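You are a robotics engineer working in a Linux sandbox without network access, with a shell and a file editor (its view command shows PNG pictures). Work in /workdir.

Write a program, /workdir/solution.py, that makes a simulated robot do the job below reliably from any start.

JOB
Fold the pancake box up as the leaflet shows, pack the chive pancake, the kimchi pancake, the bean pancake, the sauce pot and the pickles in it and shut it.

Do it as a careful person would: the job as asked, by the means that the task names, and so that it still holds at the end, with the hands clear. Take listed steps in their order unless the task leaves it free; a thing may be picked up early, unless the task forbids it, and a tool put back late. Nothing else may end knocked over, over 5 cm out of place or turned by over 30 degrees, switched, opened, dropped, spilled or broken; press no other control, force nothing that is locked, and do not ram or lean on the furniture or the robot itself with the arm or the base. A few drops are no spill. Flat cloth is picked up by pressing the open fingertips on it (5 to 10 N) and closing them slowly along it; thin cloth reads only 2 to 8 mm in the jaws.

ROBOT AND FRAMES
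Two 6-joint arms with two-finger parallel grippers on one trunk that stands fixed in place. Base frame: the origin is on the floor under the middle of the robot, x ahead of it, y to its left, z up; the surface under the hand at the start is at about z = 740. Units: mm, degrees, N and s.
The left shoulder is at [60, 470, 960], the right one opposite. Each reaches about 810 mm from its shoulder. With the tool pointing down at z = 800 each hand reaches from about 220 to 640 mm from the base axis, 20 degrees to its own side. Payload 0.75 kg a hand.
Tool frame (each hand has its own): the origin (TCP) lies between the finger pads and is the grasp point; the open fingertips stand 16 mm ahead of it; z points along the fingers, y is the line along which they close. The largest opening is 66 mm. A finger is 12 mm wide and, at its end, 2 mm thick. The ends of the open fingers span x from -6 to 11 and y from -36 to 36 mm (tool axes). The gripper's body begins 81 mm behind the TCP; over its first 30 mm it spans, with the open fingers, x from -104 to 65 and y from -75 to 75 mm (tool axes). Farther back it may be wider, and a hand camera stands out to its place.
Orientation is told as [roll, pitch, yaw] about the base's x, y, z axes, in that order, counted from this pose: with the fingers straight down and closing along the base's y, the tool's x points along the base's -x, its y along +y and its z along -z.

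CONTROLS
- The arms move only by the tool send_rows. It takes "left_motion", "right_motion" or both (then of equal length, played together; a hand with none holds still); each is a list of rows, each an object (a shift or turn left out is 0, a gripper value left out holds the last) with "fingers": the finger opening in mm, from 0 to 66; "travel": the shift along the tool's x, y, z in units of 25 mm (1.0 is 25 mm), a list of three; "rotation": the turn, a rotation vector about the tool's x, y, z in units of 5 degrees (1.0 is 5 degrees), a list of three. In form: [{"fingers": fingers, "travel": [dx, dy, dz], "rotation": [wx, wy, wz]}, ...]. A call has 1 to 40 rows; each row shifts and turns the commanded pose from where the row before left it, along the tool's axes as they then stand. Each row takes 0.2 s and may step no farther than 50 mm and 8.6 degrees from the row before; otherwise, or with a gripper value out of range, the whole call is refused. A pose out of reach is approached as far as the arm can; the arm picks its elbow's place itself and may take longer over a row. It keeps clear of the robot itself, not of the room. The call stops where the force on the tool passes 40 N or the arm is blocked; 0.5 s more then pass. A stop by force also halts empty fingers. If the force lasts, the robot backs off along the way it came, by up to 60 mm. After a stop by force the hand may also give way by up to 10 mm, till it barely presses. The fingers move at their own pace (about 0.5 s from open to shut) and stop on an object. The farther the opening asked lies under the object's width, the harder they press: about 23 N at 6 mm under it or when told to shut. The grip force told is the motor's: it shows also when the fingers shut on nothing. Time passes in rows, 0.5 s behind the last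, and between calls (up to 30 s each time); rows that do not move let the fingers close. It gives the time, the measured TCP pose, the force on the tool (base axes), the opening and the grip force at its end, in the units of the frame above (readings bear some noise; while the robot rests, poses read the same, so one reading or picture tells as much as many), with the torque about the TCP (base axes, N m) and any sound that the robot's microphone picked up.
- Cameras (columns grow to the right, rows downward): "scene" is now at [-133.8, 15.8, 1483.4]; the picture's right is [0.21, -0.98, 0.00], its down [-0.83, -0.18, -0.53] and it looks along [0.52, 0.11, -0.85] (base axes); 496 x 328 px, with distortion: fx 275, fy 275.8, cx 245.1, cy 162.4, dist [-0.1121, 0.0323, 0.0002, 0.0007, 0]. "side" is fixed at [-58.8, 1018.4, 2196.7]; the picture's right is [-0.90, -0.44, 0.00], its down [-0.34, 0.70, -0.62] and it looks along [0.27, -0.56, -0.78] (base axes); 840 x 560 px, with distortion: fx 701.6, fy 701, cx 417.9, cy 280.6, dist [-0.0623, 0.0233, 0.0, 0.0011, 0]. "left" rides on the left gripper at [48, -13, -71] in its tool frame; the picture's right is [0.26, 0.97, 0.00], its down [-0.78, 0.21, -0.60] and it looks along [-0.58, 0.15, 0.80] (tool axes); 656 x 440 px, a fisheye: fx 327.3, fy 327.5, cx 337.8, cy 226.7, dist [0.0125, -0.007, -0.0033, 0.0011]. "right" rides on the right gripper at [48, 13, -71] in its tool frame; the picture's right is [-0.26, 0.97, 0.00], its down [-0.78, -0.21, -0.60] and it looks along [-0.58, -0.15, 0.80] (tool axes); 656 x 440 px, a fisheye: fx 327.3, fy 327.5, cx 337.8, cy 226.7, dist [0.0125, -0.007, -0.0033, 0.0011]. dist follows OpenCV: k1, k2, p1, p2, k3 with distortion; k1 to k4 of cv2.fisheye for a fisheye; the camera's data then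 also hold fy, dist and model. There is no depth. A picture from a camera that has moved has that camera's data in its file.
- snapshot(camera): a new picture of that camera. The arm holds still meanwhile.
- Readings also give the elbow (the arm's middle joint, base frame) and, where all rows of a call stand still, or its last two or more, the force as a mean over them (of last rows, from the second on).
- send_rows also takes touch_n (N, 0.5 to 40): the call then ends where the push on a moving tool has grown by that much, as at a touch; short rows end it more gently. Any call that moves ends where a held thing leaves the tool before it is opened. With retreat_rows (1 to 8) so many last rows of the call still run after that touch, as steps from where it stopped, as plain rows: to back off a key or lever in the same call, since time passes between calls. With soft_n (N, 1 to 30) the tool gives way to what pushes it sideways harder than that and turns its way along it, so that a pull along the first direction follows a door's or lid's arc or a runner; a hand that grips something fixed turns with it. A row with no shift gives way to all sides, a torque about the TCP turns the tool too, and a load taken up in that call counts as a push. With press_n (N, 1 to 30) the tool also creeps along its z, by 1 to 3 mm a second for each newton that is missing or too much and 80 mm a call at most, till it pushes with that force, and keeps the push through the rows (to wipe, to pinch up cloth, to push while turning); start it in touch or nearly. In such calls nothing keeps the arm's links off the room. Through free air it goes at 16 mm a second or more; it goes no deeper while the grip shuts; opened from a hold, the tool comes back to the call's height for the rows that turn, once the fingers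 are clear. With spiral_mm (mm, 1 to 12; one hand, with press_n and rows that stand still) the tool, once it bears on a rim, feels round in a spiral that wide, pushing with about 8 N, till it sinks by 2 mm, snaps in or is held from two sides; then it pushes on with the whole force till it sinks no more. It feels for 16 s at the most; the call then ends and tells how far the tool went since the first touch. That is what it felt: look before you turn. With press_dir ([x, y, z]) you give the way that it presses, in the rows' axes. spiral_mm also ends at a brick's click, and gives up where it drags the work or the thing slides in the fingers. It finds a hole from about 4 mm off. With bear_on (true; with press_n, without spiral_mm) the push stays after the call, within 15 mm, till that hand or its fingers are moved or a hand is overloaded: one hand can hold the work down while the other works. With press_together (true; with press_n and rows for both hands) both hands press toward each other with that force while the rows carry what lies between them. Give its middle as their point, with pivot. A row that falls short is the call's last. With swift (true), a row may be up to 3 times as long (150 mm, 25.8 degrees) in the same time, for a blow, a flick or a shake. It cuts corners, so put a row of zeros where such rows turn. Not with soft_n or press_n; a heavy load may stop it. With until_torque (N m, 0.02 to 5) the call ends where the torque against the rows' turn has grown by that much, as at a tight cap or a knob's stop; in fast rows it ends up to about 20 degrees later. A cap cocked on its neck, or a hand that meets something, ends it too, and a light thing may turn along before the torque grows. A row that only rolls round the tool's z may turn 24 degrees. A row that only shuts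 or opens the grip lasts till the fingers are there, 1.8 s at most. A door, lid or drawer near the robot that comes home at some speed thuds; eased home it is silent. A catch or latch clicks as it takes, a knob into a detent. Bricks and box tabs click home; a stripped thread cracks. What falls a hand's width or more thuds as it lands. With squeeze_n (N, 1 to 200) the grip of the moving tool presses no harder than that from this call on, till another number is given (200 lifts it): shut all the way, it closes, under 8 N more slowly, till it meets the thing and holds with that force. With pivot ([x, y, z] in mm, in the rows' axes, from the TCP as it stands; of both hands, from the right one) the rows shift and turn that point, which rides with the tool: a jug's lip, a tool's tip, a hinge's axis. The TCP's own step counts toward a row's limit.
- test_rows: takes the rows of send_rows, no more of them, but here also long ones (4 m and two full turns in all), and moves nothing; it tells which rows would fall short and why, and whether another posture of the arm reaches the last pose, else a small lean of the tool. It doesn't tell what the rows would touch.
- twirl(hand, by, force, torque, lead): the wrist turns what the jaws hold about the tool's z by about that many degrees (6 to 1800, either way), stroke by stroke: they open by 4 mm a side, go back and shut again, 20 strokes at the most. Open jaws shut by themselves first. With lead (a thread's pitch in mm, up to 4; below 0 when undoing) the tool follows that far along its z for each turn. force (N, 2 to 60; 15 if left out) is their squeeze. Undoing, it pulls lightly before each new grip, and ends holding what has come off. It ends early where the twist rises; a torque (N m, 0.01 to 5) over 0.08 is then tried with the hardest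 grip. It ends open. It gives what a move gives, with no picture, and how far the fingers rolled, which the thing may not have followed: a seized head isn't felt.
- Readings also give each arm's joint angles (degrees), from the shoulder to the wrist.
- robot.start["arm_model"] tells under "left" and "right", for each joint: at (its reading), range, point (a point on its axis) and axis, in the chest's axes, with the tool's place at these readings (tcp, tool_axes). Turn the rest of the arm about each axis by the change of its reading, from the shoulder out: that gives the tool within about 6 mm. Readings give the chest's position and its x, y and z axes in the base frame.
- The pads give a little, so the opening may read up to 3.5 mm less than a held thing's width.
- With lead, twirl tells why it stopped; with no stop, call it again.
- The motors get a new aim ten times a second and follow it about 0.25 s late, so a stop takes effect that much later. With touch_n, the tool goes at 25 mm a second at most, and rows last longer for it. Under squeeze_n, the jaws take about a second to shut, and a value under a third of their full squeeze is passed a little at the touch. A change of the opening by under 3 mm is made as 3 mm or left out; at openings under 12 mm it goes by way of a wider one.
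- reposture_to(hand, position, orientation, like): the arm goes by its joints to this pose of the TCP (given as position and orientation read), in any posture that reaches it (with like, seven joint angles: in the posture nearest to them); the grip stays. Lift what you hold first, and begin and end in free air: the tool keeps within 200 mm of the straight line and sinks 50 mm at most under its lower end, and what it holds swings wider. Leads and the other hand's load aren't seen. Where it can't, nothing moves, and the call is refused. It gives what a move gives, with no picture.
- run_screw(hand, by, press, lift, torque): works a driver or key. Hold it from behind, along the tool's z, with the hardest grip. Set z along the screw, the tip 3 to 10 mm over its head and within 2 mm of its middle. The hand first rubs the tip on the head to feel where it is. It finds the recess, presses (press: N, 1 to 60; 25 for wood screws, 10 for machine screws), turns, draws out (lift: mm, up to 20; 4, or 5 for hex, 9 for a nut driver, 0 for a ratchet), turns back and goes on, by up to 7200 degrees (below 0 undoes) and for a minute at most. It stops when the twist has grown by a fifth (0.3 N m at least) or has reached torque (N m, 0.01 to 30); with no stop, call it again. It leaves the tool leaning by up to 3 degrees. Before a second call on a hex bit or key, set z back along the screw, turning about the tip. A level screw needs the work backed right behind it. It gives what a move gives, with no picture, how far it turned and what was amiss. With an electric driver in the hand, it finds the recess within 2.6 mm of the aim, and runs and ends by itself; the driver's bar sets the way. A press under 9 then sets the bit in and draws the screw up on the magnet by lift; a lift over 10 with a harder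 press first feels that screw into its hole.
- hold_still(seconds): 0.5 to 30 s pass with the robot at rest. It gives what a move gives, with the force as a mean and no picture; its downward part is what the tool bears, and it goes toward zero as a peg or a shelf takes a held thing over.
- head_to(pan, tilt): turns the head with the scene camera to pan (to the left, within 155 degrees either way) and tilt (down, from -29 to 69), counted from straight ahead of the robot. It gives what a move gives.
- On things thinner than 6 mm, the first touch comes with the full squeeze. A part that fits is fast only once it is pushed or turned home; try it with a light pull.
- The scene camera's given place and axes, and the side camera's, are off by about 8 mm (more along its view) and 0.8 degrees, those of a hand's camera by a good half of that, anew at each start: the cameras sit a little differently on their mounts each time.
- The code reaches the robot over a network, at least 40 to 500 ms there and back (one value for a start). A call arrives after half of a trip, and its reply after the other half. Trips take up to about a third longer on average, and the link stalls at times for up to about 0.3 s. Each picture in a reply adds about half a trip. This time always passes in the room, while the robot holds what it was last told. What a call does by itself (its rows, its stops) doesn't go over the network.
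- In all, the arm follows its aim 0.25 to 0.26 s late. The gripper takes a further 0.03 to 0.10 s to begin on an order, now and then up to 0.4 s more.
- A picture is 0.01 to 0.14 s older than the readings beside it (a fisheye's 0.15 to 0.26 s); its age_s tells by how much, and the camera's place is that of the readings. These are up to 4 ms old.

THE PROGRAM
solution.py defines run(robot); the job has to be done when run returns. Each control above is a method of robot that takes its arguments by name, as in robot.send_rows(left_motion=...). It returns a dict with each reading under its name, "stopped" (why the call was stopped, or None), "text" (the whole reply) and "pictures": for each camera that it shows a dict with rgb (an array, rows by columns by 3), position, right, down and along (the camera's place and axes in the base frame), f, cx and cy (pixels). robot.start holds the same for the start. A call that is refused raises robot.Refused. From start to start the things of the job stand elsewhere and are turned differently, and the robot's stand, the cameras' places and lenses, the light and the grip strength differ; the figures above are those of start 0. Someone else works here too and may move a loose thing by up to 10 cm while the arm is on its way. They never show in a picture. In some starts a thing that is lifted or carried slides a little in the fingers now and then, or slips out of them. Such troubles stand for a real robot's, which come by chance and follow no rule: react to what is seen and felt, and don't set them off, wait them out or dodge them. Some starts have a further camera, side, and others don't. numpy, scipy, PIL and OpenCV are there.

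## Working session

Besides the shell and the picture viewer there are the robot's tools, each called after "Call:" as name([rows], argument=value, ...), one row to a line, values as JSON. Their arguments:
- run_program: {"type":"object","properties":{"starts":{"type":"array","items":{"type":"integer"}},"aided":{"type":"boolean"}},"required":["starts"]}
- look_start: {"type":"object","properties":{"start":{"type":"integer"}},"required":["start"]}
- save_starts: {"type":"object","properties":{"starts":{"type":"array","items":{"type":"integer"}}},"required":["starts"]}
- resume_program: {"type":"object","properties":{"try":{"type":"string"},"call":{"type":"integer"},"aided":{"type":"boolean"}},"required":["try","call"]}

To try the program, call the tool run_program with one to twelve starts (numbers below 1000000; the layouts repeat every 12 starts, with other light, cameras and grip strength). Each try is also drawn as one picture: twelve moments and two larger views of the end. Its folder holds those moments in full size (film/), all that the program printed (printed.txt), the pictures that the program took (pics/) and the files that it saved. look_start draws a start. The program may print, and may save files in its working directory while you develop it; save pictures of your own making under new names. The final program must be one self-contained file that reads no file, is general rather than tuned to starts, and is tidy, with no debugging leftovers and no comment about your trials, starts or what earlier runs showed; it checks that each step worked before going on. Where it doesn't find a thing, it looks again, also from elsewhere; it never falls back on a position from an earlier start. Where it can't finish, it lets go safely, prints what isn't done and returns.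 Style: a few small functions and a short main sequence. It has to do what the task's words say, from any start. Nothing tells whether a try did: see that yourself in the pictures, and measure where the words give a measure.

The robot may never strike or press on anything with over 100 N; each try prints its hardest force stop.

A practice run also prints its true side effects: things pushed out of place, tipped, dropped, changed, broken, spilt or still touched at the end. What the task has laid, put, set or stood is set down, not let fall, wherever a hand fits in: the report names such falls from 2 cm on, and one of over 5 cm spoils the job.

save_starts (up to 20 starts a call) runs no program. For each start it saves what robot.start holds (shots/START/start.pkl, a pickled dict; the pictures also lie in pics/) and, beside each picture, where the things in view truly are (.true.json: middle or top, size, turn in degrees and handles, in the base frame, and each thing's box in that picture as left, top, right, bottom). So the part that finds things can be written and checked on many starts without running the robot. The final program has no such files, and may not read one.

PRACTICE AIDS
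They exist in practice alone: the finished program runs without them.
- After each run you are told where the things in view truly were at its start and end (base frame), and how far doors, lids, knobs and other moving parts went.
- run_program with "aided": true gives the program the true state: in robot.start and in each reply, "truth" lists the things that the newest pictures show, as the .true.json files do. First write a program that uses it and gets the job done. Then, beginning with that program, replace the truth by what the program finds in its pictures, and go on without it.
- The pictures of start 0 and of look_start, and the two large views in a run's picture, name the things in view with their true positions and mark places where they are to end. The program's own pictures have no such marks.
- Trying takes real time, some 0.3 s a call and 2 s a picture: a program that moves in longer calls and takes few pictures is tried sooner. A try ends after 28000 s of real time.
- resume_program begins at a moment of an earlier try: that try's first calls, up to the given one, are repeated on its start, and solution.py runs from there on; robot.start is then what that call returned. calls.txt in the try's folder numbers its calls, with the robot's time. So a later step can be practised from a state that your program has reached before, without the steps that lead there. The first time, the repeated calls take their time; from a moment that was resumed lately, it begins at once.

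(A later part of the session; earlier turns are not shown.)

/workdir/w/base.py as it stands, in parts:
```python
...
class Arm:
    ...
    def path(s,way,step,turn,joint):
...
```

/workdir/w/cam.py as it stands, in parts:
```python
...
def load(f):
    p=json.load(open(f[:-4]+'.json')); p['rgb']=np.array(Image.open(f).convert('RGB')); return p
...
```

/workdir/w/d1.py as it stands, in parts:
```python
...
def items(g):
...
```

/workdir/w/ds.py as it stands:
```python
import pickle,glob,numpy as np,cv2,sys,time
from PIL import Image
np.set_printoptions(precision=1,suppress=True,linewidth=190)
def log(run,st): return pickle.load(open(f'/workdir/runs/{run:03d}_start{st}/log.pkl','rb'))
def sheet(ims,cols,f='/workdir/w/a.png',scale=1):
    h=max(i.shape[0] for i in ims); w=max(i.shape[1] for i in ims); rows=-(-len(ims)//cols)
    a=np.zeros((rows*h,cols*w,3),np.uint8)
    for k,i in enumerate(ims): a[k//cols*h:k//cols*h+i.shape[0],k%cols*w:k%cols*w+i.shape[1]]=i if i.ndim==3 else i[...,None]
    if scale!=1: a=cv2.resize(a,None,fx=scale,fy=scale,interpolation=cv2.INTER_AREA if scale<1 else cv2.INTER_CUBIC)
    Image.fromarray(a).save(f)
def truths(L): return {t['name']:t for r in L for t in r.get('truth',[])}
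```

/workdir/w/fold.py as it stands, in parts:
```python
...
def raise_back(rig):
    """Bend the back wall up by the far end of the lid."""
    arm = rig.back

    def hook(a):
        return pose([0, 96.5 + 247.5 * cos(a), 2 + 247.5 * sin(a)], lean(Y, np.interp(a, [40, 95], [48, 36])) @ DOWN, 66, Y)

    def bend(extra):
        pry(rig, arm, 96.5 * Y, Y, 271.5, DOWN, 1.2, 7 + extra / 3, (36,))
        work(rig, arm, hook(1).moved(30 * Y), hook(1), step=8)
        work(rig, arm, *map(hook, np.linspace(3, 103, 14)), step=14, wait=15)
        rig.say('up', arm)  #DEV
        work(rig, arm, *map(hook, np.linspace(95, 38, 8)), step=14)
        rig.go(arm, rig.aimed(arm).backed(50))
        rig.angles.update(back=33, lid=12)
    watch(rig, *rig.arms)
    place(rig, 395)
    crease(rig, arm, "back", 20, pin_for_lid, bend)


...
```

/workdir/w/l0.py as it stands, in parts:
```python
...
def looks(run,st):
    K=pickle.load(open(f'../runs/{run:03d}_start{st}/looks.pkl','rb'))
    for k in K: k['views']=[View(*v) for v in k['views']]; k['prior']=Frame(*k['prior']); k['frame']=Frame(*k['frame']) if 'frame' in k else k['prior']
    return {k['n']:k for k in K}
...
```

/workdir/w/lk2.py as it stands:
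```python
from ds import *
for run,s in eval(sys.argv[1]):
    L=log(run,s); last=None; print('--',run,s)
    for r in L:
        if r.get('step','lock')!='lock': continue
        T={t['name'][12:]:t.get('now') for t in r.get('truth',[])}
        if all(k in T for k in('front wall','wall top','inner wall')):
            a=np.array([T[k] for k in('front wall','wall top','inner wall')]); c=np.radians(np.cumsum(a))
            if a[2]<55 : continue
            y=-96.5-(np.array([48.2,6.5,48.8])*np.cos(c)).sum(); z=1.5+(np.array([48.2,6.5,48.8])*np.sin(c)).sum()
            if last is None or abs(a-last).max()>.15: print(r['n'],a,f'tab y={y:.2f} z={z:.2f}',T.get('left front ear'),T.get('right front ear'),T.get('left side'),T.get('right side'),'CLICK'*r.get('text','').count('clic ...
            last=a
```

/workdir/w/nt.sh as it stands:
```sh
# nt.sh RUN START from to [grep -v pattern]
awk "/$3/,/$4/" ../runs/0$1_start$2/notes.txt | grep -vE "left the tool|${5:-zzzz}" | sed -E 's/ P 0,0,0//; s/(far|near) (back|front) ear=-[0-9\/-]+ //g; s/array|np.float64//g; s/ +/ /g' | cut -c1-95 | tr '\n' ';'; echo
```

```bash
cd /workdir/w; export OMP_NUM_THREADS=1 OPENBLAS_NUM_THREADS=1; cat > lp.py <<'E'
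from ds import *
# lp.py run start step food : grip log
run,s=int(sys.argv[1]),int(sys.argv[2]); L=log(run,s); N={int(l.split()[0]):' '.join(l.split()[1:4]) for l in open(f'../runs/{run:03d}_start{s}/notes.txt') if l[0].isdigit() and '==' not in l}
h=sys.argv[5] if len(sys.argv)>5 else 'left'; k=0
for r in L:
    if r['step']==sys.argv[3] and h+'_opening' in r and (r[h+'_opening']<63 or 'down' in N.get(r['n'],'')):
        t=[t for t in r.get('truth',[]) if sys.argv[4] in t['name']]
        print(r['n'],N.get(r['n'],'')[:16],r[h+'_opening'],r[h+'_grip_force'],np.round(r[h+'_position']),*[(x['centre'],x['yaw'],x['tilt'],x['size']) for x in t]); k+=1
        if k>int(sys.argv[6] if len(sys.argv)>6 else 14): break
E
python3 lp.py 48 120 chive chive; python3 lp.py 48 128 chive chive;  python3 lp.py 47 110 chive chive; cat ../runs/048_start120/printed.txt
```

```text
462  0.0 23.6 [ 401.    1. 1022.] ([299.0, 345.0, 748.0], -34.0, 0, [100.0, 50.0, 17.0])
463  0.0 23.1 [ 401.    0. 1025.] ([299.0, 345.0, 748.0], -34.0, 0, [100.0, 50.0, 17.0])
476 down 8 e 65.8 0.1 [296. 341. 761.] ([299.0, 345.0, 748.0], -34.0, 0, [100.0, 50.0, 17.0])
477 step 51.0 51.8 51.8 0.0 [296. 342. 759.] ([298.0, 344.0, 748.0], -34.0, 0, [100.0, 50.0, 17.0])
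478 step 47.9 47.9 47.9 1.1 [295. 341. 759.] ([298.0, 343.0, 748.0], -35.0, 0, [100.0, 50.0, 17.0])
479 step 44.8 45.5 45.5 0.8 [295. 341. 759.] ([299.0, 343.0, 749.0], -35.0, 0, [100.0, 50.0, 17.0])
480 step 41.7 42.0 42.0 0.1 [295. 341. 759.] ([298.0, 343.0, 748.0], -34.0, 0, [100.0, 50.0, 17.0])
481 step 38.6 39.5 39.5 2.7 [295. 341. 759.] ([298.0, 342.0, 749.0], -34.0, 0, [100.0, 50.0, 17.0])
482  38.8 2.9 [297. 342. 838.] ([301.0, 342.0, 826.0], -35.0, 1, [100.0, 50.0, 17.0])
483  38.8 2.1 [419.  86. 842.] ([420.0, 87.0, 830.0], -82.0, 3, [100.0, 50.0, 17.0])
484  38.8 1.9 [448.  23. 843.] ([450.0, 24.0, 832.0], -91.0, 1, [100.0, 50.0, 17.0])
485 carried 2.5 e 38.8 2.5 [447.  22. 830.] ([449.0, 23.0, 818.0], -92.0, 1, [100.0, 50.0, 17.0])
487  38.8 1.9 [446.  24. 821.] ([448.0, 24.0, 809.0], -92.0, 0, [100.0, 50.0, 17.0])
488  38.8 1.6 [446.  23. 820.] ([448.0, 23.0, 809.0], -92.0, 0, [100.0, 50.0, 17.0])
489  38.8 2.2 [449.  23. 823.] ([450.0, 24.0, 811.0], -91.0, 1, [100.0, 50.0, 17.0])
411  0.0 0.0 [ 393.    0. 1016.] ([370.0, 399.0, 748.0], 118.0, 0, [100.0, 50.0, 17.0])
412  0.0 0.0 [ 393.    1. 1018.] ([370.0, 399.0, 748.0], 118.0, 0, [100.0, 50.0, 17.0])
425 down 8 e 66.0 0.0 [370. 397. 760.] ([370.0, 399.0, 748.0], 118.0, 0, [100.0, 50.0, 17.0])
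426 step 51.0 51.0 51.0 0.1 [368. 397. 760.] ([369.0, 398.0, 748.0], 118.0, 0, [100.0, 50.0, 17.0])
427 step 47.9 46.2 46.2 1.7 [368. 397. 760.] ([369.0, 398.0, 749.0], 118.0, 0, [100.0, 50.0, 17.0])
428 step 44.8 45.1 45.1 2.1 [368. 397. 760.] ([369.0, 398.0, 748.0], 118.0, 0, [100.0, 50.0, 17.0])
429  45.1 0.0 [369. 397. 837.] ([369.0, 397.0, 748.0], 118.0, 0, [100.0, 50.0, 17.0])
430  45.1 0.1 [436.  55. 836.] ([369.0, 397.0, 748.0], 118.0, 0, [100.0, 50.0, 17.0])
431  45.1 0.1 [441.  29. 837.] ([369.0, 397.0, 748.0], 118.0, 0, [100.0, 50.0, 17.0])
432 carried 0.2 e 45.1 0.2 [442.  29. 824.] ([369.0, 397.0, 748.0], 118.0, 0, [100.0, 50.0, 17.0])
452 down 8 e 66.0 0.1 [370. 396. 762.] ([306.0, 430.0, 747.0], 118.0, 0, [100.0, 50.0, 17.0])
453 step 51.0 50.8 50.8 0.6 [368. 396. 761.] ([310.0, 432.0, 747.0], 119.0, 1, [100.0, 50.0, 17.0])
454 step 47.9 46.9 46.9 0.6 [369. 396. 761.] ([311.0, 432.0, 747.0], 120.0, 1, [100.0, 50.0, 17.0])
455 step 44.8 43.0 43.0 0.3 [368. 396. 761.] ([312.0, 433.0, 747.0], 120.0, 1, [100.0, 50.0, 17.0])
456 step 41.7 43.0 43.0 0.1 [368. 396. 761.] ([312.0, 433.0, 747.0], 120.0, 1, [100.0, 50.0, 17.0])
437  0.0 25.8 [ 402.    2. 1024.] ([344.0, 363.0, 748.0], 100.0, 0, [100.0, 50.0, 17.0])
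438  0.0 25.3 [ 402.    1. 1024.] ([344.0, 363.0, 748.0], 100.0, 0, [100.0, 50.0, 17.0])
450 down 8 e 65.8 0.0 [346. 363. 763.] ([330.0, 458.0, 748.0], 100.0, 0, [100.0, 50.0, 17.0])
451 step 51.0 49.9 49.9 0.1 [346. 363. 762.] ([330.0, 458.0, 748.0], 100.0, 0, [100.0, 50.0, 17.0])
452 step 47.9 47.0 47.0 0.1 [346. 363. 762.] ([330.0, 458.0, 748.0], 100.0, 0, [100.0, 50.0, 17.0])
453 step 44.8 43.8 43.8 0.1 [346. 363. 762.] ([330.0, 458.0, 748.0], 100.0, 0, [100.0, 50.0, 17.0])
454 step 41.7 40.0 40.0 0.0 [346. 363. 762.] ([330.0, 458.0, 748.0], 100.0, 0, [100.0, 50.0, 17.0])
455 step 38.6 40.0 40.0 0.0 [346. 363. 762.] ([330.0, 458.0, 748.0], 100.0, 0, [100.0, 50.0, 17.0])
456 carried 0.0 e 36.8 0.0 [346. 363. 762.] ([330.0, 458.0, 748.0], 100.0, 0, [100.0, 50.0, 17.0])
486 down 8 e 65.8 0.1 [331. 458. 762.] ([330.0, 458.0, 748.0], 100.0, 0, [100.0, 50.0, 17.0])
487 step 51.0 51.6 51.6 0.1 [329. 458. 761.] ([328.0, 457.0, 748.0], 99.0, 0, [100.0, 50.0, 17.0])
488 step 47.9 48.1 48.1 0.4 [329. 458. 761.] ([327.0, 457.0, 749.0], 99.0, 0, [100.0, 50.0, 17.0])
489 step 44.8 45.8 45.8 1.9 [330. 458. 761.] ([328.0, 457.0, 749.0], 100.0, 0, [100.0, 50.0, 17.0])
490  44.7 1.5 [329. 457. 840.] ([328.0, 457.0, 821.0], 100.0, 0, [100.0, 50.0, 17.0])
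491  44.7 1.2 [417. 147. 842.] ([416.0, 149.0, 821.0], 86.0, 6, [100.0, 50.0, 17.0])
shut TROUBLE the lid does not stay down
```

```bash
cd /workdir/w; export OMP_NUM_THREADS=1 OPENBLAS_NUM_THREADS=1; python3 - <<'E'
from ds import *
for run,s in((48,120),(48,121),(48,128),(47,110),(45,103),(45,110)):
    L=log(run,s); last={}; print('--',run,s,{k for r in L for t in r.get('truth',[]) if 'box' not in t['name'] for k in t}-{'name','centre','size','yaw','tilt','foot_top_z'})
    prev=None
    for r in L:
        if 'left_position' not in r: continue
        for t in r.get('truth',[]):
            if 'box' not in t['name']:
                c=np.array(t['centre']); n=t['name'][:5]
                d=lambda r,c:min(np.linalg.norm(np.array(r[h+'_position'])-c) for h in('left','right'))
                if n in last and np.linalg.norm(c-last[n][0])>15 and c[2]<754 and last[n][0][2]<754: print(' moved',n,r['step'],last[n][1],r['n'],(c-last[n][0]),'hand dist before/after',[round(d(x,last[n][0])) for x in L[last[n][1]-3:r['n']+1] if 'left_position' in x][-6:])
                last[n]=c,r['n']
E
sh nt.sh 48 120 "== flap" "== pickles" "look\["; cat ../runs/048_start120/calls.txt | sed -n '476,500p' | cut -c1-100
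```

```text
-- 48 120 set()
 moved pickl clear 68 70 [ 39. -53.   1.] hand dist before/after [165, 182, 102, 65]
 moved pickl clear 70 71 [ 19. -25.  -1.] hand dist before/after [125, 93, 77]
 moved chive shut 645 646 [  0. -16.   0.] hand dist before/after [103, 103, 103, 149, 131]
 moved kimch shut 645 646 [  0. -19.   0.] hand dist before/after [99, 99, 99, 147, 92]
 moved bean  shut 645 646 [  4. -18.   0.] hand dist before/after [163, 163, 163, 203, 137]
-- 48 121 set()
-- 48 128 set()
 moved chive chive 447 448 [-62.  32.   0.] hand dist before/after [314, 106, 68, 37]
-- 47 110 set()
 moved chive chive 444 446 [-14.  95.   0.] hand dist before/after []
-- 45 103 set()
-- 45 110 set()
 moved chive chive 491 493 [-14.  95.   0.] hand dist before/after [291, 106, 70]
461 == flap t=1062;470 locate chive pancake (([-0.9, 1.4, 0. ]), (1.1)) box -1,-2,0,0;476 down 8 e -1,-1,-1 F 0,1,4 g66 box -1,-2,0,0;477 step 51.0 51.8 0.0 box -1,-2,0,0;478 step 47.9 47.9 1.1 box -1,-2,0,0;479 step 44.8 45.5 0.8 box -1,-2,0,0;480 step 41.7 42.0 0.1 box -1,-2,0,0;481 step 38.6 39.5 2.7 box -1,-2,0,0;485 carried 2.5 e -1,0,8 F 0,0,2 g39 box -1,-2,0,0;491 set e 0,-3,-1 F -2,-2,3 g39 box -1,-2,0,0;497 locate chive pancake (([-0.6, 1.3, 0. ]), (5.3)) box -1,-2,0,0;499 locate chive pancake (([0. , 0.6, 0. ]), (4.3)) box -1,-2,0,0;499 == chive t=1136 box -1,-2,0,0;508 locate kimchi pancake (([0.1, 3.1, 0. ]), (0.7)) box -1,-2,0,0;514 down 0 e -2,0,0 F 1,0,2 g66 box -1,-2,0,0;515 step 51.0 50.0 0.4 box -1,-2,0,0;516 step 47.9 48.3 0.8 box -1,-2,0,0;517 step 44.8 45.1 1.6 box -1,-2,0,0;518 step 41.7 42.3 2.3 box -1,-2,0,0;521 carried 2.5 e 3,-2,6 F 0,1,2 g42 box -1,-2,0,0;527 set e 2,-1,0 F -2,-2,4 g42 box -1,-2,0,0;533 locate kimchi pancake (([0.6, 0.7, 0. ]), (1.4)) box -1,-2,0,0;533 == kimchi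 t=1192 box -1,-2,0,0;542 locate bean pancake (([1.5, 0.5, 0. ]), (1.0)) box -2,-2,0,0;545 down 16 e 0,0,2 F 1,-1,3 g66 box -2,-2,0,0;546 step 57.0 57.0 0.1 box -2,-2,0,0;547 step 53.9 52.1 1.1 box -2,-2,0,0;548 step 50.8 51.1 1.3 box -2,-2,0,0;549 step 47.7 47.9 1.8 box -2,-2,0,0;550 step 44.6 45.1 2.7 box -2,-2,0,0;553 carried 2.6 e 4,1,10 F 1,1,2 g45 box -2,-2,0,0;559 set e 3,0,2 F 2,3,4 g45 box -2,-2,0,0;565 locate bean pancake (([1.1, 0.7, 0. ]), (2.0)) box -2,-2,0,0;565 == bean t=1247 box -2,-2,0,0;575 locate sauce pot (([-0.1, 0. , 0. ]), (0.9));579 down 4 e -2,1,2 F 0,0,2 g66;580 step 52.0 52.5 0.1;581 step 48.9 49.0 0.8;582 step 45.8 47.9 4.8;585 carried 4.9 e 2,0,1 F 1,-1,2 g48;589 set e -3,3,-1 F -1,0,6 g48;594 locate sauce pot (([-1.3, -1.5, 0. ]), (1.1));594 == sauce t=1300;603 locate pickles (([0.6, 0.5, 0. ]), (0.1));609 down 0 e -3,2,-2 F -4,0,3 g66;610 step 52.0 51.1 0.0;611 step 48.9 47.9 0.0;612 step 45.8 46.5 3.6;615 carried 4.0 e 4,3,3 F -1,1,2 g46;621 set e 4,3,0 F 1,0,2 g46;627 locate pickles (([ 0.1, -0.1, 0. ]), (0.5)) box -4,0,0,0;627 == pickles t=1356 box -4,0,0,0;
476 1095.0 s send_rows
477 1097.1 s send_rows
478 1099.0 s send_rows
479 1100.7 s send_rows
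480 1103.0 s send_rows
481 1105.5 s send_rows
482 1107.7 s send_rows
483 1116.4 s send_rows
484 1119.1 s send_rows
485 1120.1 s send_rows
486 1120.2 s snapshot
487 1121.1 s send_rows
488 1122.1 s send_rows
489 1123.1 s send_rows
490 1125.3 s send_rows
491 1127.0 s send_rows
492 1129.2 s send_rows
493 1131.4 s send_rows
494 1132.6 s send_rows
495 1133.3 s reposture_to
496 1134.7 s send_rows
497 1134.8 s snapshot
498 1136.0 s send_rows
499 1136.0 s snapshot
500 1138.6 s send_rows
```

View /workdir/runs/048_start120/film.png

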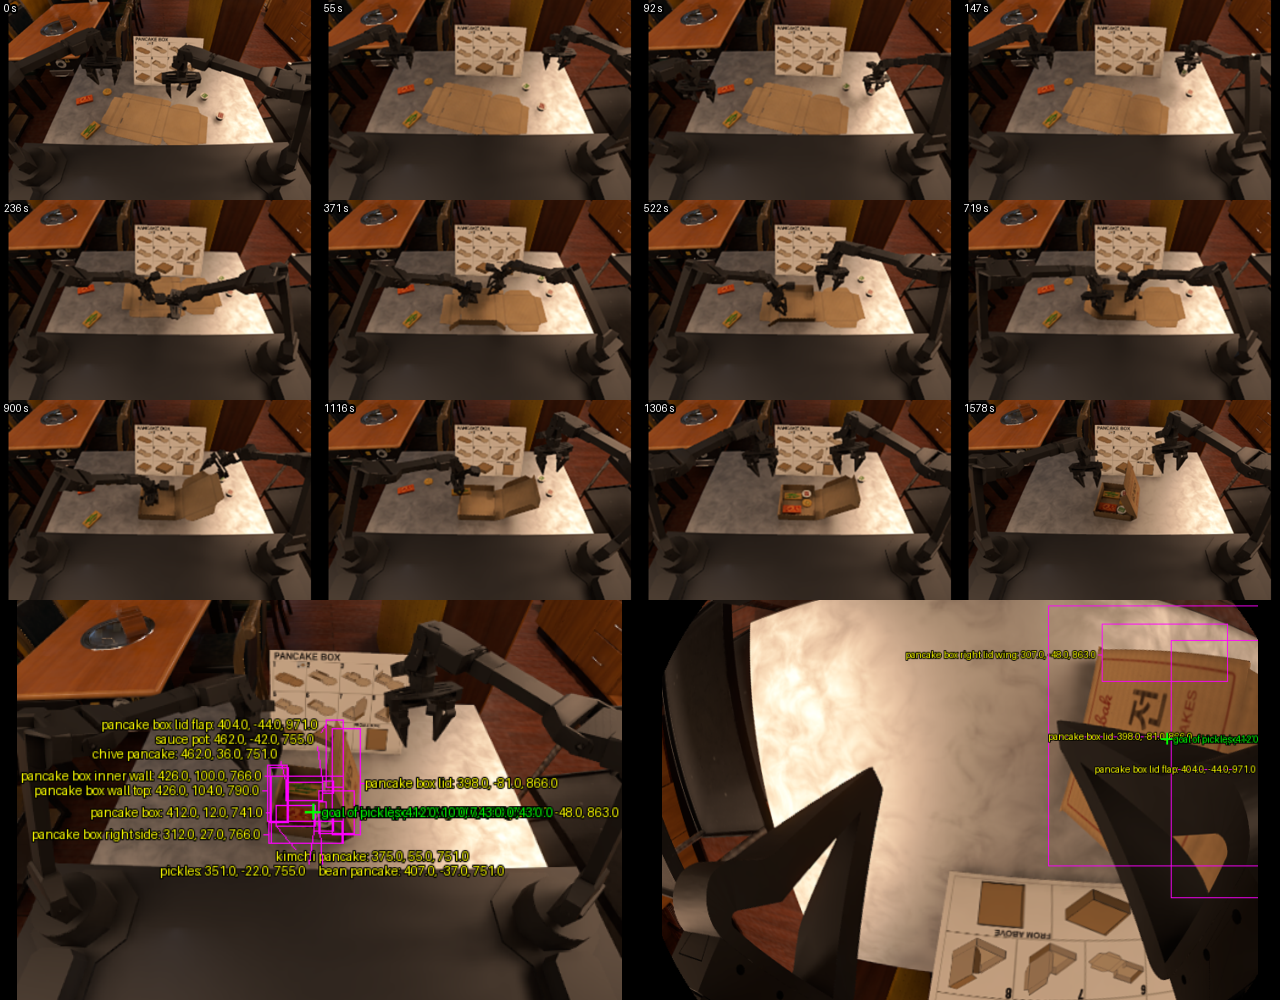

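```bash
cd /workdir/w; export OMP_NUM_THREADS=1 OPENBLAS_NUM_THREADS=1; python3 - <<'E'
from ds import *
ims=[]
for run,s in((48,121),(48,128),(47,110)):
    K=pickle.load(open(f'../runs/{run:03d}_start{s}/looks.pkl','rb'))
    for k in K:
        if k['step'] in('chive',) and (k['agree'] is None): ims.append(k['views'][0][0]['rgb']); print(run,s,k['n'])
sheet(ims[:6],3,scale=.7)
E
python3 lp.py 48 121 chive chive left 30 | cut -c1-110; sh nt.sh 48 128 "452 down" "TROUBLE" "look\[" | sed -E 's/ box [-0-9,]+//g'
```

```text
48 121 464
48 128 433
48 128 459
48 128 497
47 110 457
47 110 494
441  0.0 21.9 [ 402.    2. 1015.] ([338.0, 377.0, 748.0], -147.0, 0, [100.0, 50.0, 17.0])
442  0.0 22.0 [ 402.    2. 1014.] ([338.0, 377.0, 748.0], -147.0, 0, [100.0, 50.0, 17.0])
455 down 8 e 65.5 0.0 [336. 379. 758.] ([338.0, 377.0, 748.0], -147.0, 0, [100.0, 50.0, 17.0])
456 step 51.0 51.1 51.1 0.0 [336. 379. 758.] ([337.0, 377.0, 748.0], -147.0, 0, [100.0, 50.0, 17.0])
457 step 47.9 48.4 48.4 0.6 [336. 379. 758.] ([337.0, 378.0, 748.0], -147.0, 0, [100.0, 50.0, 17.0])
458 step 44.8 44.9 44.9 0.9 [336. 379. 758.] ([337.0, 378.0, 748.0], -147.0, 0, [100.0, 50.0, 17.0])
459 step 41.7 42.5 42.5 2.3 [336. 380. 758.] ([337.0, 379.0, 749.0], -147.0, 0, [100.0, 50.0, 17.0])
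460  42.5 3.2 [339. 377. 838.] ([341.0, 377.0, 830.0], -147.0, 1, [100.0, 50.0, 17.0])
461  42.5 3.1 [411. 159. 838.] ([411.0, 157.0, 829.0], 135.0, 7, [100.0, 50.0, 17.0])
462  42.5 2.6 [450.  30. 839.] ([449.0, 27.0, 831.0], 92.0, 0, [100.0, 50.0, 17.0])
463 carried 2.6 e 42.5 2.6 [451.  30. 825.] ([450.0, 26.0, 817.0], 91.0, 1, [100.0, 50.0, 17.0])
465  42.5 3.3 [449.  31. 817.] ([448.0, 28.0, 809.0], 91.0, 1, [100.0, 50.0, 17.0])
466  42.5 3.1 [449.  32. 817.] ([448.0, 29.0, 809.0], 91.0, 1, [100.0, 50.0, 17.0])
467  42.5 2.7 [450.  31. 822.] ([449.0, 28.0, 814.0], 91.0, 0, [100.0, 50.0, 17.0])
468  42.5 2.1 [452.  32. 776.] ([451.0, 28.0, 762.0], 92.0, 12, [100.0, 50.0, 17.0])
469 set e 3,-1,4 42.5 3.1 [452.  32. 765.] ([451.0, 27.0, 752.0], 92.0, 1, [100.0, 50.0, 17.0])
470  54.2 0.0 [452.  32. 765.] ([451.0, 27.0, 751.0], 92.0, 0, [100.0, 50.0, 17.0])
471  54.2 0.1 [451.  34. 827.] ([451.0, 27.0, 751.0], 92.0, 0, [100.0, 50.0, 17.0])
472  54.2 0.0 [451.  33. 838.] ([451.0, 27.0, 751.0], 92.0, 0, [100.0, 50.0, 17.0])
473  54.2 0.1 [452.  33. 839.] ([451.0, 27.0, 751.0], 92.0, 0, [100.0, 50.0, 17.0])
452 down 8 e 0,-1,2 F 2,0,6 g66;453 step 51.0 50.8 0.6;454 step 47.9 46.9 0.6;455 step 44.8 43.0 0.3;456 step 41.7 43.0 0.1;457 step 38.6 40.1 0.6;458 step 35.5 36.0 0.0;458 carried 0.0 e -1,-1,0 F 0,-1,2 g36;464 locate chive pancake None;474 locate chive pancake (([-0.2, 4.6, 0. ]), (2.0));482 locate chive pancake (([-0.1, 0. , 0. ]), (2.2));488 down 8 e -1,-1,0 F 2,0,3 g66;489 step 51.0 51.0 0.1;490 step 47.9 47.3 0.6;491 step 44.8 44.2 1.5;492 step 41.7 42.2 2.0;496 carried 1.4 e 1,0,2 F 0,0,2 g42;502 set e 1,-2,1 F 1,1,3 g42;508 locate chive pancake None;550 TROUBLE the chive pancake is not to be seen;
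```

View /workdir/w/a.png

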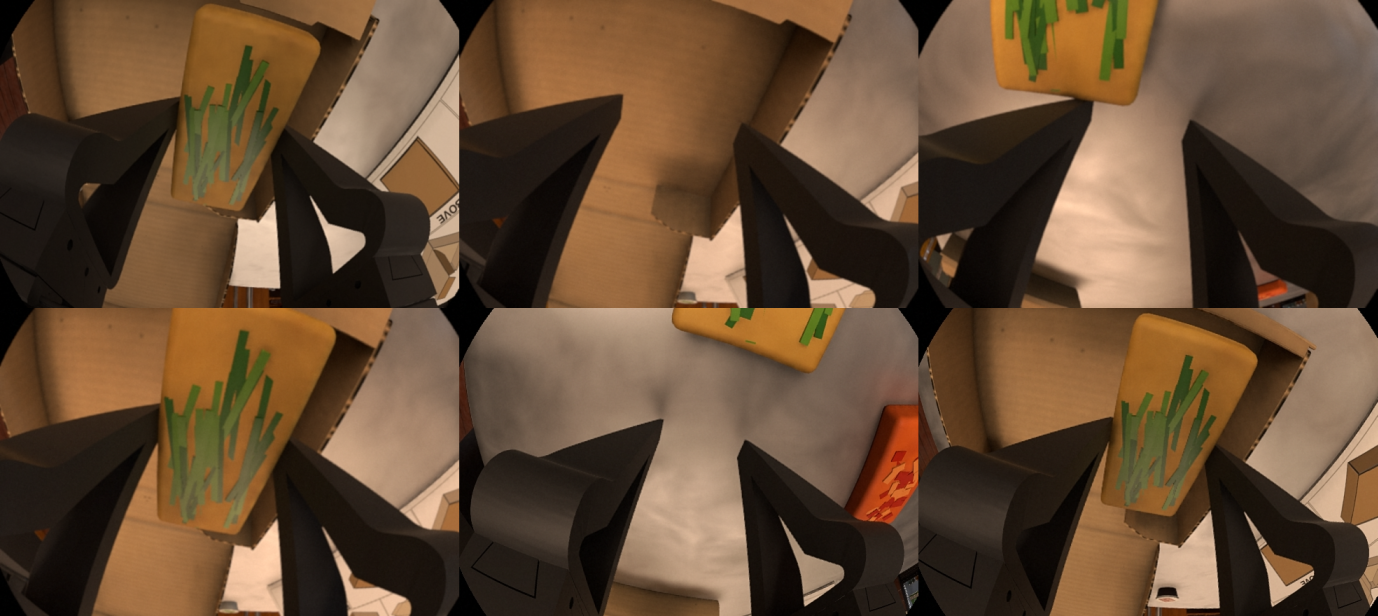

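```bash
cd /workdir/w; export OMP_NUM_THREADS=1 OPENBLAS_NUM_THREADS=1; cat > lq.py <<'E'
from ds import *
import os
for run in eval(sys.argv[1]):
  for d in sorted(glob.glob(f'../runs/{run:03d}_start*')):
    s=int(d.split('start')[1])
    if not os.path.exists(d+'/log.pkl'): continue
    L=log(run,s); cur=None
    for i,r in enumerate(L):
        if 'left_position' not in r or r.get('step') not in('clear','chive','kimchi','bean','sauce','pickles'): continue
        for h in('left','right'):
            for t in r.get('truth',[]):
                if 'box' in t['name']: continue
                dd=np.array(t['centre'])-r[h+'_position']
                if np.linalg.norm(dd)<30 and 20<r[h+'_opening']<t['size'][1]-1:
                    if not cur or cur[0]!=t['name'] or r['n']>cur[1]+3: print(f"\n{run} {s} {t['name'][:5]} {r['n']}:",end='')
                    if not cur or cur[0]!=t['name'] or r['n']>cur[1]+3 or abs(cur[2]-r[h+'_opening'])+abs(cur[3]-dd[2])/2>.9: print(f" {r[h+'_opening']}/{r[h+'_grip_force']}/{dd[2]:.0f}",end='')
                    cur=t['name'],r['n'],r[h+'_opening'],dd[2]
print()
E
python3 lq.py 43,44,45,46,47,48
```

```text
43 0 sauce 43: 47.8/4.5/-12
43 0 pickl 66: 47.0/3.6/-11
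45 101 sauce 45: 47.7/6.1/-13
45 103 chive 56: 42.6/3.7/-9
45 103 bean  79: 47.8/4.0/-10
45 103 bean  94: 47.8/4.0/-10
45 103 bean  106: 48.7/3.0/-11
45 103 chive 499: 44.1/2.0/-11
45 103 kimch 530: 44.7/3.5/-8
45 103 bean  559: 49.9/2.3/-12
45 106 chive 45: 44.2/2.0/-10
45 106 kimch 65: 43.2/3.2/-10
45 108 sauce 45: 47.5/4.5/-13
45 108 pickl 67: 47.2/4.0/-11
45 110 sauce 45: 46.4/4.7/-11 46.1/4.0/-10
45 110 chive 532: 43.2/3.7/-11
45 110 kimch 562: 44.4/2.4/-13 44.4/2.7/-15
45 110 bean  591: 45.8/10.7/-9
45 110 bean  612: 48.7/3.5/-8
45 110 bean  641: 47.8/3.5/-11
45 110 bean  662: 49.0/2.5/-10
45 110 bean  688: 47.0/3.9/-10
45 110 bean  709: 47.6/4.2/-10
46 110 chive 529: 47.3/1.2/-11 46.1/1.4/-11
47 110 chive 488: 48.1/0.4/-12 45.8/1.9/-12 44.7/1.5/-19 44.9/1.7/-17
47 110 kimch 522: 47.3/0.7/-11 44.4/2.4/-12
47 110 bean  554: 53.4/0.0/-14 51.3/2.0/-15 51.0/1.3/-18
47 110 sauce 588: 48.4/0.0/-12 46.1/5.0/-10 45.8/3.4/-8
47 110 pickl 619: 48.1/3.8/-14
48 120 sauce 53: 48.3/4.3/-14
48 120 pickl 102: 47.9/0.3/-11 44.4/25.2/-10
48 120 chive 478: 47.9/1.1/-11 45.5/0.8/-10 42.0/0.1/-11 39.5/2.7/-10 38.8/2.9/-12
48 120 kimch 516: 48.3/0.8/-10 45.1/1.6/-10 42.3/2.3/-11
48 120 bean  547: 52.1/1.1/-15 51.1/1.3/-15 47.9/1.8/-16 45.1/2.7/-15
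48 120 sauce 581: 49.0/0.8/-14 47.9/4.8/-14
48 120 pickl 611: 47.9/0.0/-12 46.5/3.6/-11
48 121 sauce 51: 48.4/1.2/-14
48 121 pickl 73: 48.8/0.6/-15
48 121 chive 457: 48.4/0.6/-10 44.9/0.9/-10 42.5/2.3/-9 42.5/2.1/-14
48 123 pickl 52: 48.9/1.4/-13
48 124 sauce 46: 49.0/0.2/-12 46.4/4.4/-12
48 124 pickl 68: 48.2/3.6/-14
48 128 chive 427: 46.2/1.7/-11 45.1/2.1/-12
48 128 chive 490: 47.3/0.6/-11 44.2/1.5/-11 42.2/2.0/-11 42.2/2.1/-1 41.7/0.8/11
```

```bash
cd /workdir/w; export OMP_NUM_THREADS=1 OPENBLAS_NUM_THREADS=1; sh nt.sh 48 120 "== start" "== clear" "look\[" | sed -E 's/ box [-0-9,]+//g'; python3 - <<'E'
from ds import *
L=log(48,120)
for r in L:
    if 100<=r['n']<=106 or r['n'] in(68,69,70,71,72,73,74): print(r['n'],r.get('t'),[(r.get(h+'_opening'),r.get(h+'_grip_force')) for h in('left','right')],np.round(r.get('right_position',0)),[(t['centre'],t['tilt']) for t in r.get('truth',[]) if 'pickl' in t['name']],r.get('stopped'))
print(L[103]['text']); print(L[481]['text'][-500:])
E
```

```text
30 == start t=47;44 locate sauce pot (([0.9, 0.2, 0. ]), (0.9));50 down 0 e -1,-1,0 F 1,-1,2 g66;51 step 52.0 52.8 0.1;52 step 48.9 50.0 0.1;53 step 45.8 48.3 4.3;56 carried 3.9 e -2,-1,0 F 1,0,-6 g48;62 set e -1,0,1 F -1,2,1 g48;67 locate sauce pot (([-0.7, 1.2, 0. ]), (0.9));69 locate pickles (([ 0.6, -0.4, 0. ]), (0.3));75 down 0 e -1,0,1 F 1,0,2 g66;76 step 52.0 51.4 0.1;77 step 48.9 48.3 0.1;78 step 45.8 44.4 0.1;79 step 42.7 44.4 0.0;80 step 39.6 41.3 0.2;81 step 36.5 35.3 0.0;81 carried 0.0 e -2,0,-2 F -4,3,2 g35;87 locate pickles None;92 locate pickles (([ 0.3, -0.5, 0. ]), (0.3));94 locate pickles (([-0.3, 0.7, 0. ]), (0.3));100 down 0 e -2,0,-1 F 2,-1,3 g66;101 step 52.0 51.1 0.1;102 step 48.9 47.9 0.3;103 step 45.8 44.4 25.2;106 carried 25.1 e 1,-1,11 F 2,1,-5 g44;112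 set e -2,1,-2 F -5,2,2 g44;118 locate pickles (([ 0. , -0.5, 0. ]), (0.8));118 == clear t=162;
68 102.4 [(66.1, 0.1), (66.1, 0.0)] [ 505. -296.  852.] [([524.0, -291.0, 752.0], 0)] None
69 None [(None, None), (None, None)] 0 [([524.0, -291.0, 752.0], 0)] None
70 103.8 [(66.1, 0.1), (66.1, 0.0)] [ 525. -289.  817.] [([563.0, -344.0, 753.0], 0)] None
71 105.0 [(66.1, 0.1), (66.1, 0.1)] [ 526. -289.  791.] [([582.0, -369.0, 752.0], 0)] None
72 105.9 [(66.1, 0.0), (66.1, 0.0)] [ 527. -289.  790.] [([582.0, -369.0, 752.0], 0)] None
73 106.9 [(66.1, 0.0), (66.1, 0.0)] [ 528. -286.  791.] [([582.0, -369.0, 752.0], 0)] None
74 107.9 [(66.1, 0.0), (66.1, 0.1)] [ 529. -286.  793.] [([582.0, -369.0, 752.0], 0)] None
100 139.0 [(66.1, 0.0), (66.1, 0.1)] [ 584. -366.  766.] [([582.0, -369.0, 752.0], 0)] None
101 141.2 [(66.1, 0.1), (51.1, 0.1)] [ 583. -366.  763.] [([582.0, -369.0, 752.0], 0)] None
102 142.6 [(66.1, 0.0), (47.9, 0.3)] [ 583. -366.  763.] [([581.0, -368.0, 752.0], 0)] None
103 144.1 [(66.1, 0.0), (44.4, 25.2)] [ 583. -367.  763.] [([582.0, -369.0, 753.0], 0)] stopped in row 4 (right hand): the held thing left the tool; the commanded pose is now the measured one
104 145.7 [(66.1, 0.1), (44.4, 25.4)] [ 588. -365.  815.] [([586.0, -368.0, 805.0], 1)] None
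105 147.0 [(66.1, 0.1), (44.4, 25.4)] [ 596. -398.  815.] [([595.0, -400.0, 805.0], 1)] None
106 148.2 [(66.1, 0.0), (44.4, 25.1)] [ 597. -398.  832.] [([596.0, -400.0, 821.0], 1)] None
t: 144.1
left_position: [476.0, 366.5, 956.6]
left_orientation: [0.4, -1.1, 1.0]
left_force: [-3.6, 0.7, -1.5]
left_mean force: [-6.79, 1.4, -1.57]
left_moment: [-0.04, -0.22, -0.01]
left_opening: 66.1
left_grip_force: 0.0
left_joint angles: [14.3, 15.1, 0.0, 89.9, -0.7, 74.1, 15.4]
left_elbow: [192.0, 437.0, 1234.1]
right_position: [583.4, -366.7, 762.7]
right_orientation: [-2.3, -0.9, 9.9]
right_force: [3.4, 1.3, 0.0]
right_mean force: [1.14, 0.26, 1.86]
right_moment: [-0.07, 0.23, 0.02]
right_opening: 44.4
right_grip_force: 25.2
right_joint angles: [12.1, 50.0, 0.0, 68.9, -2.7, 60.3, 3.4]
right_elbow: [322.0, -414.1, 1107.1]
left joints allow a turn about the tool's z of: [190.0, -160.0]
right joints allow a turn about the tool's z of: [170.0, -170.0]
chest position: [-0.2, -0.0, 960.0]
chest axes: [[1.0, 0.0, 0.0], [0.0, 1.0, 0.0], [0.0, 0.0, 1.0]]
head pan, tilt: [0.0, 52.0]
stopped in row 4 (right hand): the held thing left the tool; the commanded pose is now the measured one
]
right_opening: 65.5
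right_grip_force: 0.1
right_joint angles: [29.5, 8.2, 0.0, 85.1, -1.0, 100.2, 16.8]
right_elbow: [149.0, -420.0, 1248.0]
left joints allow a turn about the tool's z of: [170.0, -180.0]
right joints allow a turn about the tool's z of: [150.0, -190.0]
chest position: [0.1, 0.2, 960.0]
chest axes: [[1.0, 0.0, 0.0], [0.0, 1.0, 0.0], [0.0, 0.0, 1.0]]
head pan, tilt: [0.0, 52.0]
stopped in row 4 (left hand): the held thing left the tool; the commanded pose is now the measured one
```

```bash
cd /workdir/w; export OMP_NUM_THREADS=1 OPENBLAS_NUM_THREADS=1; python3 - <<'E'
from ds import *
L=log(45,110)
for r in L:
    if 589<=r['n']<=600 or 610<=r['n']<=614: print(r['n'],r.get('t'),[(r.get(h+'_opening'),r.get(h+'_grip_force')) for h in('left',)],np.round(r.get('left_position',0)),[(t['centre'],t['tilt']) for t in r.get('truth',[]) if 'bean' in t['name']],(r.get('stopped') or '')[:60])
for run,s in((48,120),(48,121),(48,128),(48,124),(48,123),(47,110),(46,110),(45,110),(45,103),(45,106)):
    print(run,s,[(r['n'],r['step'],r['stopped'][11:28],r['left_opening' if 'left h' in r['stopped'] else 'right_opening'],r['left_grip_force' if 'left h' in r['stopped'] else 'right_grip_force']) for r in log(run,s) if 'left the tool' in (r.get('stopped') or '') and r['step'] in('clear','chive','kimchi','bean','sauce','pickles')])
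E
grep -n "squeeze_n" bak45/pack.py; grep -n -B3 -A8 "squeeze_n=4" ../runs/045_start110/solution.py | head -40
```

```text
589 1646.6 [(65.5, 0.0)] [577. 325. 785.] [([577.0, 325.0, 748.0], 0)] 
590 1648.5 [(65.5, 0.0)] [576. 325. 761.] [([577.0, 325.0, 748.0], 0)] 
591 1652.8 [(45.8, 10.7)] [574. 326. 758.] [([576.0, 325.0, 749.0], 0)] 
592 None [(None, None)] 0 [([576.0, 324.0, 749.0], 0)] 
593 1655.4 [(65.5, 0.1)] [574. 326. 758.] [([576.0, 324.0, 748.0], 0)] 
594 1657.9 [(65.5, 0.0)] [575. 325. 826.] [([576.0, 324.0, 748.0], 0)] 
595 1659.4 [(65.5, 0.0)] [575. 325. 836.] [([576.0, 324.0, 748.0], 0)] 
596 1660.9 [(65.5, 0.0)] [555. 331. 853.] [([576.0, 324.0, 748.0], 0)] 
597 None [(None, None)] 0 [([576.0, 324.0, 748.0], 0)] 
598 1664.2 [(65.5, 0.0)] [ 553.  333. 1006.] [([576.0, 324.0, 748.0], 0)] 
599 1667.5 [(65.5, 0.0)] [ 381.  137. 1010.] [([576.0, 324.0, 748.0], 0)] 
600 1669.4 [(65.5, 0.1)] [381. 136. 928.] [([576.0, 324.0, 748.0], 0)] 
610 1684.5 [(65.5, 0.0)] [578. 324. 785.] [([576.0, 324.0, 748.0], 0)] 
611 1686.4 [(65.5, 0.1)] [576. 325. 759.] [([576.0, 324.0, 748.0], 0)] 
612 1690.3 [(48.7, 3.5)] [575. 324. 757.] [([577.0, 323.0, 749.0], 0)] 
613 1692.8 [(48.7, 2.7)] [575. 324. 836.] [([577.0, 324.0, 827.0], 0)] 
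614 1694.2 [(48.7, 2.7)] [575. 324. 836.] [([577.0, 324.0, 827.0], 0)] 
48 120 [(103, 'clear', 'row 4 (right hand', 44.4, 25.2), (479, 'chive', 'row 4 (left hand)', 45.5, 0.8), (480, 'chive', 'row 4 (left hand)', 42.0, 0.1), (481, 'chive', 'row 4 (left hand)', 39.5, 2.7), (517, 'kimchi', 'row 4 (left hand)', 45.1, 1.6), (547, 'bean', 'row 4 (left hand)', 52.1, 1.1), (549, 'bean', 'row 4 (left hand)', 47.9, 1.8), (612, 'pickles', 'row 4 (right hand', 46.5, 3.6)]
48 121 [(458, 'chive', 'row 4 (left hand)', 44.9, 0.9)]
48 128 [(492, 'chive', 'row 4 (left hand)', 42.2, 2.0)]
48 124 []
48 123 []
47 110 [(488, 'chive', 'row 4 (left hand)', 48.1, 0.4), (489, 'chive', 'row 4 (left hand)', 45.8, 1.9), (522, 'kimchi', 'row 4 (left hand)', 47.3, 0.7), (554, 'bean', 'row 4 (left hand)', 53.4, 0.0), (555, 'bean', 'row 4 (left hand)', 51.3, 2.0), (590, 'sauce', 'row 17 (right han', 45.8, 3.4)]
46 110 [(529, 'chive', 'row 4 (left hand)', 47.3, 1.2)]
45 110 []
45 103 []
45 106 []
84:    rig.go(arm, start, wait=8, squeeze_n=4)
98:    rig.go(arm, loose, wait=4, squeeze_n=200)
1359-    rig.approach(arm, start.moved(25 * Z, gap=66), 60)
1360-    rig.go(arm, start.moved(0, gap=66), step=8)
1361-    rig.say(f'down {pitch}', arm)  #DEV
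1362:    rig.go(arm, start, wait=8, squeeze_n=4)
1363-    rig.say('grip', arm)  #DEV
1364-    height = headroom(rig, arm)
1365-    held = (abs(arm.opening - food.width + 2) < 6 and rig.go(arm, start.above(height), step=12, carrying=True)
1366-            and rig.play({arm: rig.swing(arm, end.above(height), 20)}, carrying=True)
1367-            and rig.go(arm, end.above(65), step=15, carrying=True) and arm.opening > food.width - 12)
1368-    rig.say(f'carried {held}', arm); rig.truly([hand_view(rig, arm)], [])  #DEV
1369-    if held:
1370-        rig.settle(arm)
```

```bash
cd /workdir/w; export OMP_NUM_THREADS=1 OPENBLAS_NUM_THREADS=1
sh nt.sh 48 120 "== pickles" "TROUBLE"; python3 - <<'E'
from ds import *
L=log(48,120)
for r in L:
    if 633<=r['n']<=672 and 'truth' in r and 't' in r:
        T={t['name'][12:]:t for t in r['truth']}; b=T.get('')
        print(r['n'],*[f"{k.replace(' ','')[:9]}={t['now']:.0f}" for k,t in T.items() if 'now' in t and any(w in k for w in('lid','back wall'))],b and (b['centre'],b['yaw'],b['tilt']),np.round(r['right_position']),np.round(r['right_force']),np.round(r['left_force']))
E
```

```text
627 == pickles t=1356 box -4,0,0,0;633 look[228] back=28 lid=4/7;644 at140 e 0,-2,6 F -3,5,4 g66;646 low e -4,2,-4 P 0,0,-3 F 1,-1,3 g0 box 1,19,-3,0;649 look[73] flap=62/-6;652 fork e -1,1,3 F 0,0,3 g51;654 push e -9,13,7 P 0,6,0 F 8,8,-2 g33;655 in e -10,9,3 P 0,5,-2 F 1,1,3 g36;657 press e 0,-3,1 P 0,0,-10 F -7,-7,14 g37;663 look[166] back=53 lid=52/54 flap=90/2 box 0,-2,0,0; STOP 672 stopped in row 23 (right hand): the force on the tool passed its limit at 40 N (the r;683 look[135] back=56 lid=54/56 flap=90/2; STOP 690 stopped in row 25 (right hand): the force on the tool passed its limit at 40 N (the r;701 look[129] back=56 lid=54/56 flap=90/2;701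 TROUBLE the lid does not stay down;
634 lidflap=59 rightlidw=95 ([346.0, -46.0, 755.0], 72.0, 0) [ 372. -208. 1032.] [6. 5. 0.] [ 4. -2. -0.]
635 lidflap=59 rightlidw=95 ([346.0, -46.0, 755.0], 72.0, 0) [ 372. -208. 1032.] [6. 4. 1.] [ 1. -0.  2.]
636 lidflap=59 rightlidw=95 ([346.0, -46.0, 755.0], 72.0, 0) [ 372. -208. 1032.] [6. 5. 0.] [-5.  4.  3.]
637 lidflap=59 rightlidw=95 ([346.0, -46.0, 755.0], 72.0, 0) [ 372. -208. 1032.] [ 4.  4. -0.] [-3.  2.  1.]
638 lidflap=59 rightlidw=95 ([346.0, -46.0, 755.0], 72.0, 0) [ 372. -208. 1032.] [ 6.  5. -0.] [ 3. -2.  0.]
639 lidflap=59 ([346.0, -46.0, 755.0], 72.0, 0) [ 372. -208. 1032.] [6. 4. 0.] [-1. -2. 15.]
640 lidflap=59 rightlidw=95 ([346.0, -46.0, 755.0], 72.0, 0) [ 339. -318.  993.] [ 6. -1.  0.] [-2. -0. 14.]
641 lidflap=59 rightlidw=95 lid=7 ([346.0, -46.0, 755.0], 72.0, 0) [ 336. -319.  897.] [ 1. -0.  2.] [-2. -2. 15.]
642 lidflap=42 lid=17 rightlidw=95 ([346.0, -46.0, 755.0], 72.0, 0) [355. -61. 972.] [-3. -6.  3.] [-3. -1. 15.]
643 lidflap=42 lid=17 rightlidw=95 ([346.0, -46.0, 755.0], 72.0, 0) [355. -61. 972.] [-4. -6.  3.] [-2. -2. 15.]
644 lidflap=-21 lid=48 rightlidw=95 ([346.0, -46.0, 755.0], 72.0, 0) [356.  34. 928.] [-3. -4.  4.] [-2. -1. 16.]
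645 lidflap=-21 lid=48 rightlidw=95 leftlidwi=94 ([346.0, -46.0, 755.0], 72.0, 0) [355.  35. 928.] [-3. -4.  4.] [ 4. -4. -5.]
646 lidflap=-6 lid=76 rightlidw=95 ([349.0, -67.0, 755.0], 75.0, 0) [355.  37. 843.] [1. 1. 3.] [ 6. -4. -4.]
647 lidflap=-6 lid=76 rightlidw=95 ([349.0, -67.0, 755.0], 75.0, 0) [355.  37. 843.] [1. 1. 3.] [-0. -2. -5.]
648 lidflap=-6 lid=76 rightlidw=95 ([349.0, -67.0, 755.0], 75.0, 0) [355.  37. 843.] [1. 0. 3.] [-6.  6. -1.]
650 lidflap=-6 lid=76 rightlidw=95 ([349.0, -67.0, 755.0], 75.0, 0) [355.  37. 843.] [-0.  0.  3.] [-7.  8.  0.]
651 lidflap=-6 lid=76 rightlidw=95 ([349.0, -67.0, 755.0], 75.0, 0) [355.  37. 843.] [1. 1. 3.] [ 2. -2.  2.]
652 lidflap=-1 lid=78 rightlidw=95 leftlidwi=94 ([349.0, -67.0, 755.0], 75.0, 0) [355.  36. 842.] [1. 1. 2.] [-0.  0.  3.]
653 backwall=90 lidflap=-1 lid=78 ([349.0, -67.0, 755.0], 75.0, 0) [ 397. -131.  782.] [-3. -3.  2.] [0. 0. 3.]
654 backwall=90 lidflap=-1 lid=77 ([349.0, -67.0, 755.0], 75.0, 0) [ 398. -131.  781.] [-2. -3.  2.] [ 8. -8. -2.]
655 backwall=90 lidflap=-1 lid=86 ([349.0, -67.0, 755.0], 75.0, 0) [ 397. -131.  781.] [-4. -2.  1.] [ 1. -1.  3.]
656 backwall=90 lidflap=-0 lid=89 ([349.0, -67.0, 755.0], 75.0, 0) [ 398. -132.  781.] [-2. -0.  1.] [ 4. -4. -3.]
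657 backwall=90 lidflap=2 lid=89 ([349.0, -67.0, 755.0], 75.0, 0) [ 398. -132.  781.] [-1. -0.  0.] [-7.  7. 14.]
658 lidflap=2 backwall=87 lid=84 ([349.0, -67.0, 755.0], 75.0, 0) [ 400. -133.  828.] [ 6.  3. -5.] [ 3. -3. -3.]
659 lidflap=2 lid=54 rightlidw=95 leftlidwi=94 backwall=51 ([349.0, -67.0, 755.0], 75.0, 0) [ 401. -135. 1000.] [ 1.  1. -5.] [  9. -10.   2.]
660 lidflap=2 lid=54 rightlidw=95 leftlidwi=94 ([349.0, -67.0, 755.0], 75.0, 0) [ 385. -231. 1034.] [-6. -5. -2.] [ 6. -6.  1.]
661 lidflap=2 lid=54 rightlidw=95 ([349.0, -67.0, 755.0], 75.0, 0) [ 385. -231. 1034.] [-6. -5. -4.] [ 2. -1.  3.]
664 lidflap=2 lid=54 ([349.0, -67.0, 755.0], 75.0, 0) [ 385. -231. 1034.] [-6. -5. -3.] [ 2. -2.  0.]
665 lidflap=2 lid=54 ([349.0, -67.0, 755.0], 75.0, 0) [ 385. -231. 1034.] [-6. -5. -3.] [ 0. -0.  2.]
666 lidflap=2 lid=54 ([349.0, -67.0, 755.0], 75.0, 0) [ 385. -231. 1034.] [-6. -4. -3.] [-4.  3.  2.]
667 lidflap=2 lid=54 ([349.0, -67.0, 755.0], 75.0, 0) [ 385. -231. 1034.] [-7. -5. -2.] [-0. -1. -4.]
668 lidflap=2 lid=54 ([349.0, -67.0, 755.0], 75.0, 0) [ 385. -231. 1034.] [-5. -5. -3.] [ 2. -2. -4.]
669 lidflap=2 lid=54 ([350.0, -67.0, 755.0], 75.0, 0) [ 385. -231. 1034.] [-7. -5. -3.] [-3.  2. 15.]
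670 lidflap=2 lid=54 ([350.0, -67.0, 755.0], 75.0, 0) [ 353. -177. 1011.] [ 6.  3. -0.] [-2.  3. 15.]
671 lidflap=2 lid=56 rightlidw=95 ([350.0, -67.0, 755.0], 75.0, 0) [357. -86. 970.] [-4. -4.  1.] [-2.  2. 15.]
672 lidflap=2 lid=60 rightlidw=95 ([362.0, -58.0, 771.0], 75.0, 7) [365.  -5. 966.] [2. 1. 1.] [1. 1. 1.]
```

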